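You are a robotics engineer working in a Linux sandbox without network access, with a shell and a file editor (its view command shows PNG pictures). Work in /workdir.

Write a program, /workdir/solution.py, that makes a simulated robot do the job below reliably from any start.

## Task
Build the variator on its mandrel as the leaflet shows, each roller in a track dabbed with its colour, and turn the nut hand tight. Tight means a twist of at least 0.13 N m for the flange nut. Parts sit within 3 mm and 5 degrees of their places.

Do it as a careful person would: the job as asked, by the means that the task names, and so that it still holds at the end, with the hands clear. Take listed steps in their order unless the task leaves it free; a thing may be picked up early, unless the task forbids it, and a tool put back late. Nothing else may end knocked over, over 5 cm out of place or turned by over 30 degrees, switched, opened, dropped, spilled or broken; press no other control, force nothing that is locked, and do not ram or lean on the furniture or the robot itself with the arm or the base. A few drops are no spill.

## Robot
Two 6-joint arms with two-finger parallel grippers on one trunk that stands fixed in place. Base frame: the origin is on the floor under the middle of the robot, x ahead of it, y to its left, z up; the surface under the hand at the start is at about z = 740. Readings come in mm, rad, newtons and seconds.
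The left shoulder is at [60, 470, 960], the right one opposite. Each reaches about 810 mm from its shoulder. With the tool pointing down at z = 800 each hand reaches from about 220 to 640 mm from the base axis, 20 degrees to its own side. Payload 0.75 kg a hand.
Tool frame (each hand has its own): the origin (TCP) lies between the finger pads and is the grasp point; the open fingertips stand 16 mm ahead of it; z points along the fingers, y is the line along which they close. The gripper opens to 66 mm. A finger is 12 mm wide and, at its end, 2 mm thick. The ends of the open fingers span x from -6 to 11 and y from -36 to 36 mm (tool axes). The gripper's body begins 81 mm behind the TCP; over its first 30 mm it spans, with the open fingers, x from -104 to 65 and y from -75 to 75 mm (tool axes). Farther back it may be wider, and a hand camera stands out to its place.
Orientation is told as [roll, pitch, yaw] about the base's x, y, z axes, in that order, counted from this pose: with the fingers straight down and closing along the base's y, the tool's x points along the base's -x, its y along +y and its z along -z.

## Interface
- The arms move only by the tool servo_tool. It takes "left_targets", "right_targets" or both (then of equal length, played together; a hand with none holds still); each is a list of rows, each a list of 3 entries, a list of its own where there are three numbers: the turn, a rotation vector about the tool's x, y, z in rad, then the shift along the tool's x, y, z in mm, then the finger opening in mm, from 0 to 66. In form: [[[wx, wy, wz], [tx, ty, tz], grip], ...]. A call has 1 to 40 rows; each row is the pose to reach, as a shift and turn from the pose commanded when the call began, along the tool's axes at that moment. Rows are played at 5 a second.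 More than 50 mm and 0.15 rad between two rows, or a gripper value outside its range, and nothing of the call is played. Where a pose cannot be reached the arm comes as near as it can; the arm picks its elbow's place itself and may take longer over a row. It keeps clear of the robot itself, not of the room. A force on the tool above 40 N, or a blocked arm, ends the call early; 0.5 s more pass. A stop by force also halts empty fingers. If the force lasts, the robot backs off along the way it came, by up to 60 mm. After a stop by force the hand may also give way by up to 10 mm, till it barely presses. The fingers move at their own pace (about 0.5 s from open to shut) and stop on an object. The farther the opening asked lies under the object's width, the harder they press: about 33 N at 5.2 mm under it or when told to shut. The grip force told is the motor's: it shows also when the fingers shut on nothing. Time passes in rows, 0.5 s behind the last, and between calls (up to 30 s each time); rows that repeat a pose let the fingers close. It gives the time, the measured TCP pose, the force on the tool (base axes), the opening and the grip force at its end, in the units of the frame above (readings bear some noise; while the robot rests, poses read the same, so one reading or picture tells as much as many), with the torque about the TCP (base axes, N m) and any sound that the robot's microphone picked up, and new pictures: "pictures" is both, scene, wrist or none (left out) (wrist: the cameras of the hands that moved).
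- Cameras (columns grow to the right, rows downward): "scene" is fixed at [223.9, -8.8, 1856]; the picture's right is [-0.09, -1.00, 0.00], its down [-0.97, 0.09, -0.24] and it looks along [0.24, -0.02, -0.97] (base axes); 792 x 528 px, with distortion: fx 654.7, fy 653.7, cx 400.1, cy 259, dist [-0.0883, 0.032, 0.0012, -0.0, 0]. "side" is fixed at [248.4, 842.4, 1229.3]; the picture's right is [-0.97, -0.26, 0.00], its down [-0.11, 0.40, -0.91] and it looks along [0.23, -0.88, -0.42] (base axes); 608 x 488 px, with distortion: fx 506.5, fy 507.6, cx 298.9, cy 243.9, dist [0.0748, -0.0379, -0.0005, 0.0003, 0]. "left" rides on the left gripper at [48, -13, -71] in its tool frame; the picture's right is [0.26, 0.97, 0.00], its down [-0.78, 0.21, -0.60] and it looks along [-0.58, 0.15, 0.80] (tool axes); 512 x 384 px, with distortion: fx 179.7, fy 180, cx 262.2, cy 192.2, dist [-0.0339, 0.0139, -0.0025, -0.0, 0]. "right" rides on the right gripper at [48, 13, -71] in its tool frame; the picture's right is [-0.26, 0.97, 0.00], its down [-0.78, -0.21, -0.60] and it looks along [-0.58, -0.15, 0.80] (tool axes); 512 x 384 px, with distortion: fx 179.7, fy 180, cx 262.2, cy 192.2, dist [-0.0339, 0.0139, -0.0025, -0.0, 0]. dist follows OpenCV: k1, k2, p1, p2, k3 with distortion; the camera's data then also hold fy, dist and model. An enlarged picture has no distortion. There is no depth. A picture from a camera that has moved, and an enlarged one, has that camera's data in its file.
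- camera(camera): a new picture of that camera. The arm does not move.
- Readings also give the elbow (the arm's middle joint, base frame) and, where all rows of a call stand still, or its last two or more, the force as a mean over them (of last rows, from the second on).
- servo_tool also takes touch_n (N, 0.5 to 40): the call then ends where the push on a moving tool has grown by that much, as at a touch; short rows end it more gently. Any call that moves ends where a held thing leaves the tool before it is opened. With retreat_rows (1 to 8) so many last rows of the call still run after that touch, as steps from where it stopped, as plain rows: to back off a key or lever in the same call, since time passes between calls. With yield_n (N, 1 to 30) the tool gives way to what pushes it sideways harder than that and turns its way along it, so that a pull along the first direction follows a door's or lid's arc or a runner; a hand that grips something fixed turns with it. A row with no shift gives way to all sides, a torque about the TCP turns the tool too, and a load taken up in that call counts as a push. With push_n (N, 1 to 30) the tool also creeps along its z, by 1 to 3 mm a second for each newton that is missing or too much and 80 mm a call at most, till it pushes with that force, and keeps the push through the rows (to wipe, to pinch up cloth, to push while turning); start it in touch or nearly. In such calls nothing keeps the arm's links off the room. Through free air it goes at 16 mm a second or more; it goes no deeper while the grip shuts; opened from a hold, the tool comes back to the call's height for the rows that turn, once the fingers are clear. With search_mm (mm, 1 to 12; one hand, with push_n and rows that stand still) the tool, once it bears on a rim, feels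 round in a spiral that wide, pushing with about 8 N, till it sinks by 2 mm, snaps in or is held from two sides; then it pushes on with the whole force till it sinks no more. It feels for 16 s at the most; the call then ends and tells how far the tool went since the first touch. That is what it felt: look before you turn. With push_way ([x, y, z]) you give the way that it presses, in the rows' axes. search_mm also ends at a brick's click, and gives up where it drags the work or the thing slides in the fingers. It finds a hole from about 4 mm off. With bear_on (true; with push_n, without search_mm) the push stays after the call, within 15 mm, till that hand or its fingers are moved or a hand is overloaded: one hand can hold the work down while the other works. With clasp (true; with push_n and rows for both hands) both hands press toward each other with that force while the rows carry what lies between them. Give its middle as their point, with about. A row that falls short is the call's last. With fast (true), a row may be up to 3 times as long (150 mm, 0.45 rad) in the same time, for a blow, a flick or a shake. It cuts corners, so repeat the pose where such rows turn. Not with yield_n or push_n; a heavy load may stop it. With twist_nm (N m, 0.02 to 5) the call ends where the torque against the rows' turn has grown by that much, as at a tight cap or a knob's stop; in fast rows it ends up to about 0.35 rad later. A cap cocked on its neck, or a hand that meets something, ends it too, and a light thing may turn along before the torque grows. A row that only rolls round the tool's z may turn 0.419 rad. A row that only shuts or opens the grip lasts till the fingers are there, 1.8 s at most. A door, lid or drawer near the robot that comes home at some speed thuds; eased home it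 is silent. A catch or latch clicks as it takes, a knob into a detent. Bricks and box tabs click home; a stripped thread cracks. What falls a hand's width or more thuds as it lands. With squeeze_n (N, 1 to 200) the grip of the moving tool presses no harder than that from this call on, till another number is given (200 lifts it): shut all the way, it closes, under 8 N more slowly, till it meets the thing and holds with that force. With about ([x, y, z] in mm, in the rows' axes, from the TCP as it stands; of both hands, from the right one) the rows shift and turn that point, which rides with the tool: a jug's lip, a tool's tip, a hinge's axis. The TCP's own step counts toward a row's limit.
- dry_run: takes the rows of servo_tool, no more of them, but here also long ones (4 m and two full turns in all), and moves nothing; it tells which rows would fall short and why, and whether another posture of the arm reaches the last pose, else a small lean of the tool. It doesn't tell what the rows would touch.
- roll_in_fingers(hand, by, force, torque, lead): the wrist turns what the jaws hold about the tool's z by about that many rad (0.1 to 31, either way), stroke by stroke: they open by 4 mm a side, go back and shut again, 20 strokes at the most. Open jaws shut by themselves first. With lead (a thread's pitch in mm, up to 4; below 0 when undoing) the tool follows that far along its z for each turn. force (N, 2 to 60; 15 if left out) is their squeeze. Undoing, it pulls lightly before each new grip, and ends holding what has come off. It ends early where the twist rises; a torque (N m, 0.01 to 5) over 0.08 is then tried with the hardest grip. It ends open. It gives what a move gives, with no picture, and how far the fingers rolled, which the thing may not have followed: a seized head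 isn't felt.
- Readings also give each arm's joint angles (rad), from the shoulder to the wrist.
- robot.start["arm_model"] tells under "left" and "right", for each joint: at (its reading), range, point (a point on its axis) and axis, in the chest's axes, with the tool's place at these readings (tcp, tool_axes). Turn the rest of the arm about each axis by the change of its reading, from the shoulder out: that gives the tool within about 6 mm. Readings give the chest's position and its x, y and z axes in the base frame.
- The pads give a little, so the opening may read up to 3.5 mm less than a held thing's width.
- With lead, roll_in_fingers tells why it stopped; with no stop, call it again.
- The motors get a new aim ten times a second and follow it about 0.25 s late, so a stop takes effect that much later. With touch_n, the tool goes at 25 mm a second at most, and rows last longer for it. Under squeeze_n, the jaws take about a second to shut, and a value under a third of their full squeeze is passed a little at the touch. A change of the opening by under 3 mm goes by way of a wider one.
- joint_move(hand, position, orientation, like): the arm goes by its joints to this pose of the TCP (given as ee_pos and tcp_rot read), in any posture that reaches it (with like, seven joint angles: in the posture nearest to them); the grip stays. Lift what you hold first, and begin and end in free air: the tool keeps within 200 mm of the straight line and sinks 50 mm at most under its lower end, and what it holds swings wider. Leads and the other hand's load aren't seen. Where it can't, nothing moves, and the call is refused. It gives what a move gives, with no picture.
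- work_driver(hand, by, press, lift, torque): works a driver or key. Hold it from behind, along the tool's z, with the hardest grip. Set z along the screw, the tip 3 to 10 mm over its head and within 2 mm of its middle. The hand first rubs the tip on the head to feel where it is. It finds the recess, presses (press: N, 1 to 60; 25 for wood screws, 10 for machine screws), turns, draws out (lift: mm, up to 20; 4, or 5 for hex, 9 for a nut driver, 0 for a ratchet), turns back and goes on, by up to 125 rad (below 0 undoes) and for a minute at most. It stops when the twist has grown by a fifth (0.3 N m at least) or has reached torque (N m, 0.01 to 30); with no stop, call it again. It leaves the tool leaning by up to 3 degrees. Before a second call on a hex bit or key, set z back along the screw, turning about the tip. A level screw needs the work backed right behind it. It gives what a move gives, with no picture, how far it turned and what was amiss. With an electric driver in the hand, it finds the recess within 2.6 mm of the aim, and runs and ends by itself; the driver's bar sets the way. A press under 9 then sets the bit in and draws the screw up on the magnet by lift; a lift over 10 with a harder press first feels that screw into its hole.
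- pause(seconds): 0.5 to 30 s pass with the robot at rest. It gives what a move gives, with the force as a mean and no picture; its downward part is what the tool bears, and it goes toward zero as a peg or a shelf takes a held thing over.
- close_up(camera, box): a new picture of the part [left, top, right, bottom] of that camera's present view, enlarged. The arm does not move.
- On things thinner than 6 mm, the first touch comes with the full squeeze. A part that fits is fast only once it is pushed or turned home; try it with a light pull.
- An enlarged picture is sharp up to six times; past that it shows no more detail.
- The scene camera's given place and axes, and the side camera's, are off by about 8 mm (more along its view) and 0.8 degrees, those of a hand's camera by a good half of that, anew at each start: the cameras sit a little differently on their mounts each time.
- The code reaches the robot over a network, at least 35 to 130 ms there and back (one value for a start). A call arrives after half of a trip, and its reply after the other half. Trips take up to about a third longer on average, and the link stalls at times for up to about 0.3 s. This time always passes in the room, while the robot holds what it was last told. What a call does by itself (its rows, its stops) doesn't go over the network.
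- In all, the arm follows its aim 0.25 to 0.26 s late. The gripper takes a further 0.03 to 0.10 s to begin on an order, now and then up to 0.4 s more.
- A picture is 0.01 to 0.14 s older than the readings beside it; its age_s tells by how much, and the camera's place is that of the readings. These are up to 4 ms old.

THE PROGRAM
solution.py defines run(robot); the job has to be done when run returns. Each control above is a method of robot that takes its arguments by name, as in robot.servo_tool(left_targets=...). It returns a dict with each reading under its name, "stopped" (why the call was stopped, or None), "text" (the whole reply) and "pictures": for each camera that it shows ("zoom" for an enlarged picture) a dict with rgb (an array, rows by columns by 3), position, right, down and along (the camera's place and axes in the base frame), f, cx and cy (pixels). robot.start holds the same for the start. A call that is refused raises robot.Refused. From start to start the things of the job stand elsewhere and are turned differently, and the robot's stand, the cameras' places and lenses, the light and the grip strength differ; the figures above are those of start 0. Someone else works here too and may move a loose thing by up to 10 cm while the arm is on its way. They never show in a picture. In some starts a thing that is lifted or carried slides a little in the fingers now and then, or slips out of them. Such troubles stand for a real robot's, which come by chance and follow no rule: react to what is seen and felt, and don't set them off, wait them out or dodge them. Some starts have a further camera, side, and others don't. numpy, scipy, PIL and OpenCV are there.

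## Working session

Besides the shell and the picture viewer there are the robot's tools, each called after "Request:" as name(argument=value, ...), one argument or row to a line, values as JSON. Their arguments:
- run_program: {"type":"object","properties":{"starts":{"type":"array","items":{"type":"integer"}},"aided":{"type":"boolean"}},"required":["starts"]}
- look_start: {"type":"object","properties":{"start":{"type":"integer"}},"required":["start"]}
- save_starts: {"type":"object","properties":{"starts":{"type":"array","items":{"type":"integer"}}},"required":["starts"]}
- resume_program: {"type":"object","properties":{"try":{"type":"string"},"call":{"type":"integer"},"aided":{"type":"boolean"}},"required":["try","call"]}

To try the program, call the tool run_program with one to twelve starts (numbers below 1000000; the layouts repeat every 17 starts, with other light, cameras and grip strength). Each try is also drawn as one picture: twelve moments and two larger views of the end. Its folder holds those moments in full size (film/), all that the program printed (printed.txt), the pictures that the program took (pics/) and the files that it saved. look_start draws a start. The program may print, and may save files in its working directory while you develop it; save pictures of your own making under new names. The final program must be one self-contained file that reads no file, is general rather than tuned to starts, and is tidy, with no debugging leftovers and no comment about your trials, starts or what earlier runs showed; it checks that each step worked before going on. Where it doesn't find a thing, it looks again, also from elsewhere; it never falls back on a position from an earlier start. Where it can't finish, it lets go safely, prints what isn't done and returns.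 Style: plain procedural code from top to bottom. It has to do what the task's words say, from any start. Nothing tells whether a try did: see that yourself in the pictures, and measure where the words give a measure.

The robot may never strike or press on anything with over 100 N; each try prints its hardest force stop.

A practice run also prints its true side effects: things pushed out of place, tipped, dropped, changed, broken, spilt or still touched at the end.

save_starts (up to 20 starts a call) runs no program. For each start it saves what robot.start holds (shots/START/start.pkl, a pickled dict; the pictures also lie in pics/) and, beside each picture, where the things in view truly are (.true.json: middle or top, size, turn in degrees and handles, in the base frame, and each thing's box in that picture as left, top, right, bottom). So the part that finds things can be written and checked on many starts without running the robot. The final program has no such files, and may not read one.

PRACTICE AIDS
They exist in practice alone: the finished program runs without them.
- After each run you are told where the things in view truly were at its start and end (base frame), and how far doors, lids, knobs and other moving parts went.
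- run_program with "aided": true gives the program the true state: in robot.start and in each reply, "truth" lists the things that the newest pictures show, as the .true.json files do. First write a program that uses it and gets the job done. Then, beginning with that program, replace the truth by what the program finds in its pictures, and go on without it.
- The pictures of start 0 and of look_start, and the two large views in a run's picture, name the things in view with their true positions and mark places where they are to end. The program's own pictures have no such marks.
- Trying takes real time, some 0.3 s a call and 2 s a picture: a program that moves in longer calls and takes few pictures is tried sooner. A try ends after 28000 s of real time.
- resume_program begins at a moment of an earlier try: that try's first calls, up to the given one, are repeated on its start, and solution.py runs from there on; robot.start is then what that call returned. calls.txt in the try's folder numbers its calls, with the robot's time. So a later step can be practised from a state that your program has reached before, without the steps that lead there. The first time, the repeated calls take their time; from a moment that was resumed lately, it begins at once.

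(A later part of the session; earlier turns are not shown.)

View /workdir/pics/m186.png

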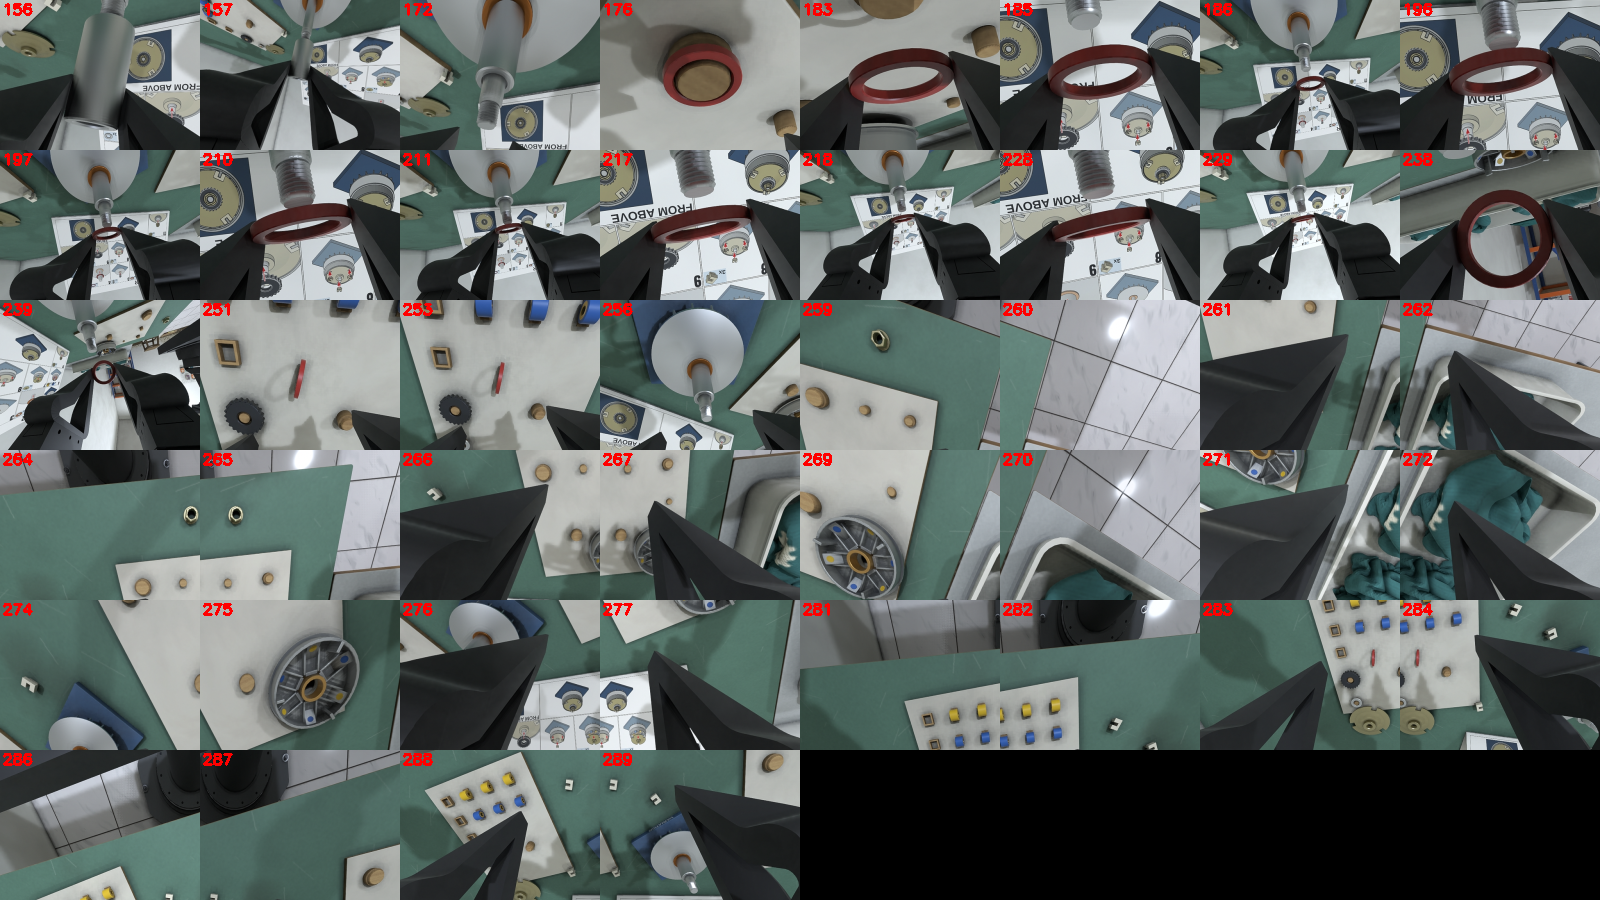

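View /workdir/pics/m192.png

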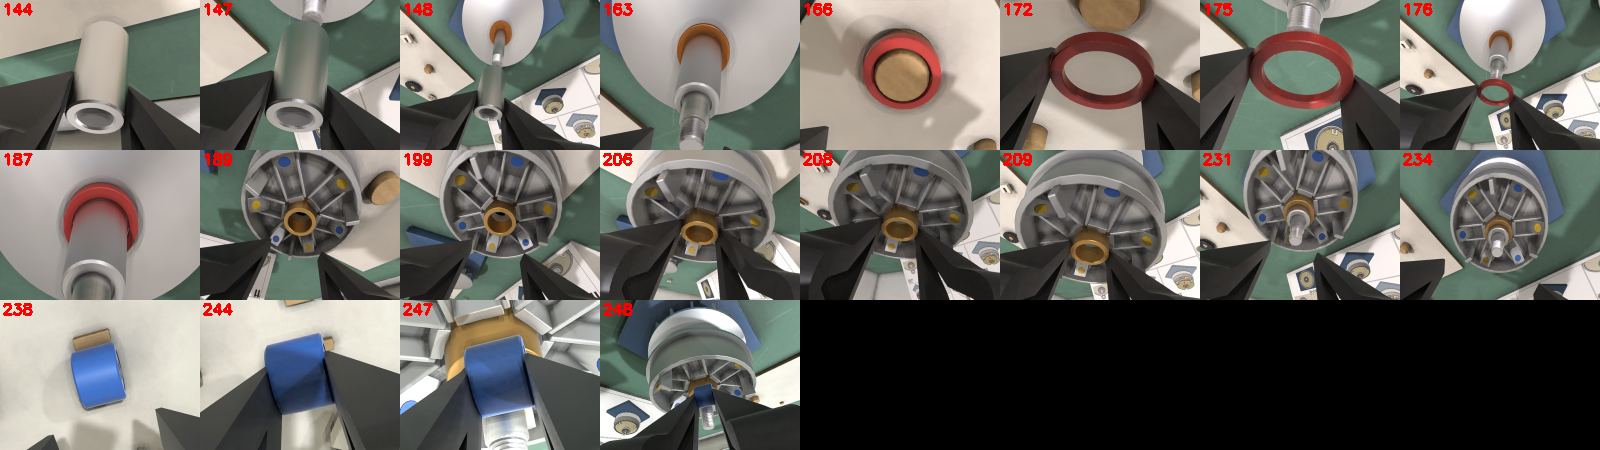

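```bash
cd /workdir; cmp solution.py solution_039_final.py && echo same; wc -l solution.py; ls -d */ | head -50; ls -d runs/* 2>/dev/null | tail -15; cat /tmp/sh.py
```

```text
same
2377 solution.py
dev/
dev_bak_031/
dev_bak_032/
dev_bak_033/
dev_bak_035/
dev_bak_038/
dev_bak_039/
dev_bak_0500/
old/
pics/
runs/
shots/
start0/
runs/038_start181
runs/038_start183
runs/038_start184
runs/039_start175
runs/039_start178
runs/039_start182
runs/039_start185
runs/039_start186
runs/039_start187
runs/039_start188
runs/039_start189
runs/039_start190
runs/039_start191
runs/039_start192
runs/039_start193
import glob,sys,cv2,numpy as np
R=glob.glob('/workdir/runs/*'+sys.argv[1])[-1]; a,b,cols,w=map(int,sys.argv[2:6]); step=int(sys.argv[6]) if len(sys.argv)>6 else 1
P=sorted(glob.glob(R+'/pics/*_zoom.png'),key=lambda f:int(f.split('/')[-1].split('_')[0]))
ims=[]
for f in P:
    n=int(f.split('/')[-1].split('_')[0])
    if a<=n<=b:
        im=cv2.resize(cv2.imread(f),(w,w*3//4),interpolation=cv2.INTER_AREA); cv2.putText(im,str(n),(2,14),0,0.5,(0,0,255),2); ims.append(im)
ims=ims[::step]
ims+=[ims[0]*0]*(-len(ims)%cols)
cv2.imwrite('/workdir/pics/m.png',np.vstack([np.hstack(ims[k:k+cols]) for k in range(0,len(ims),cols)]))
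```

```bash
cd /workdir; python3 - <<'E'
import glob,cv2,numpy as np
rows=[]
for R in sorted(glob.glob('runs/039_start*')):
    P=sorted(glob.glob(R+'/pics/*_zoom.png'),key=lambda f:int(f.split('/')[-1].split('_')[0]))[-3:]
    ims=[]
    for f in P:
        im=cv2.resize(cv2.imread(f),(280,210),interpolation=cv2.INTER_AREA)
        cv2.putText(im,R[-3:]+':'+f.split('/')[-1].split('_')[0],(2,14),0,0.5,(0,0,255),2); ims.append(im)
    rows.append(np.hstack(ims))
cv2.imwrite('pics/nut039.png',np.vstack([np.hstack(rows[k:k+2]) for k in range(0,12,2)]))
E
for r in runs/039_start*; do echo == $r; tail -n 8 $r/printed.txt; done; ls runs/039_start175
```

```text
== runs/039_start175
Setback: the fingers did not close on the part
Setback: the roller is not where it was
The variator is built and the nut is tight.
== runs/039_start178
The variator is built and the nut is tight.
== runs/039_start182
Setback: the hand met something on its way down
The variator is built and the nut is tight.
== runs/039_start185
Setback: the hand met something on its way down
The variator is built and the nut is tight.
== runs/039_start186
Setback: the hand met something on its way down
Stopped: the red ring was not found
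Not done: red ring, sliding pulley face, roller, roller, roller, roller, roller, roller, ramp plate, nylon slider, nylon slider, nylon slider, starter gear, washer, flange nut, tightening the nut
== runs/039_start187
The variator is built and the nut is tight.
== runs/039_start188
Setback: the nylon slider is not where it was
The variator is built and the nut is tight.
== runs/039_start189
Setback: a part slipped in the fingers
Setback: the washer is not where it was
The variator is built and the nut is tight.
== runs/039_start190
Setback: the nylon slider is not where it was
The variator is built and the nut is tight.
== runs/039_start191
The variator is built and the nut is tight.
== runs/039_start192
Setback: the fingers did not close on the part
The variator is built and the nut is tight.
== runs/039_start193
The variator is built and the nut is tight.
calls.txt
film
film.png
pics
printed.txt
solution.py
```

View /workdir/pics/nut039.png

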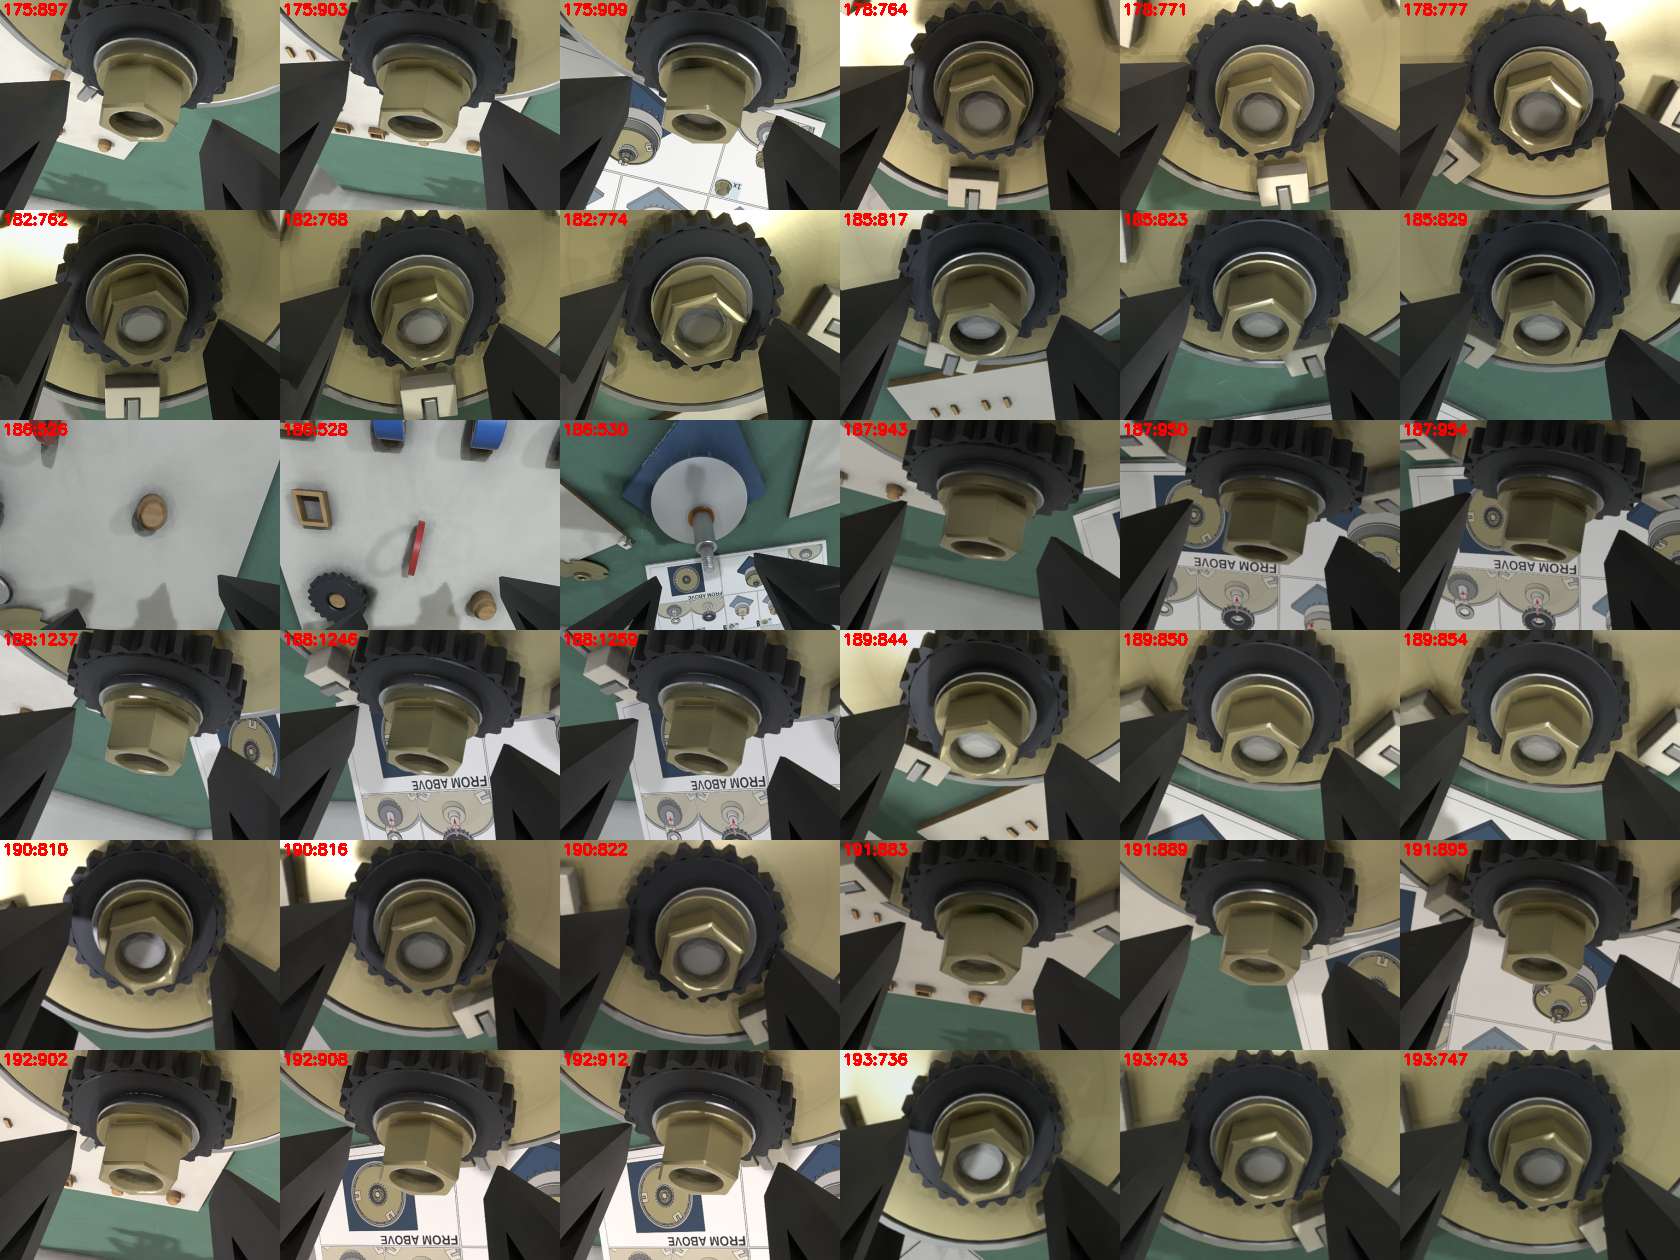

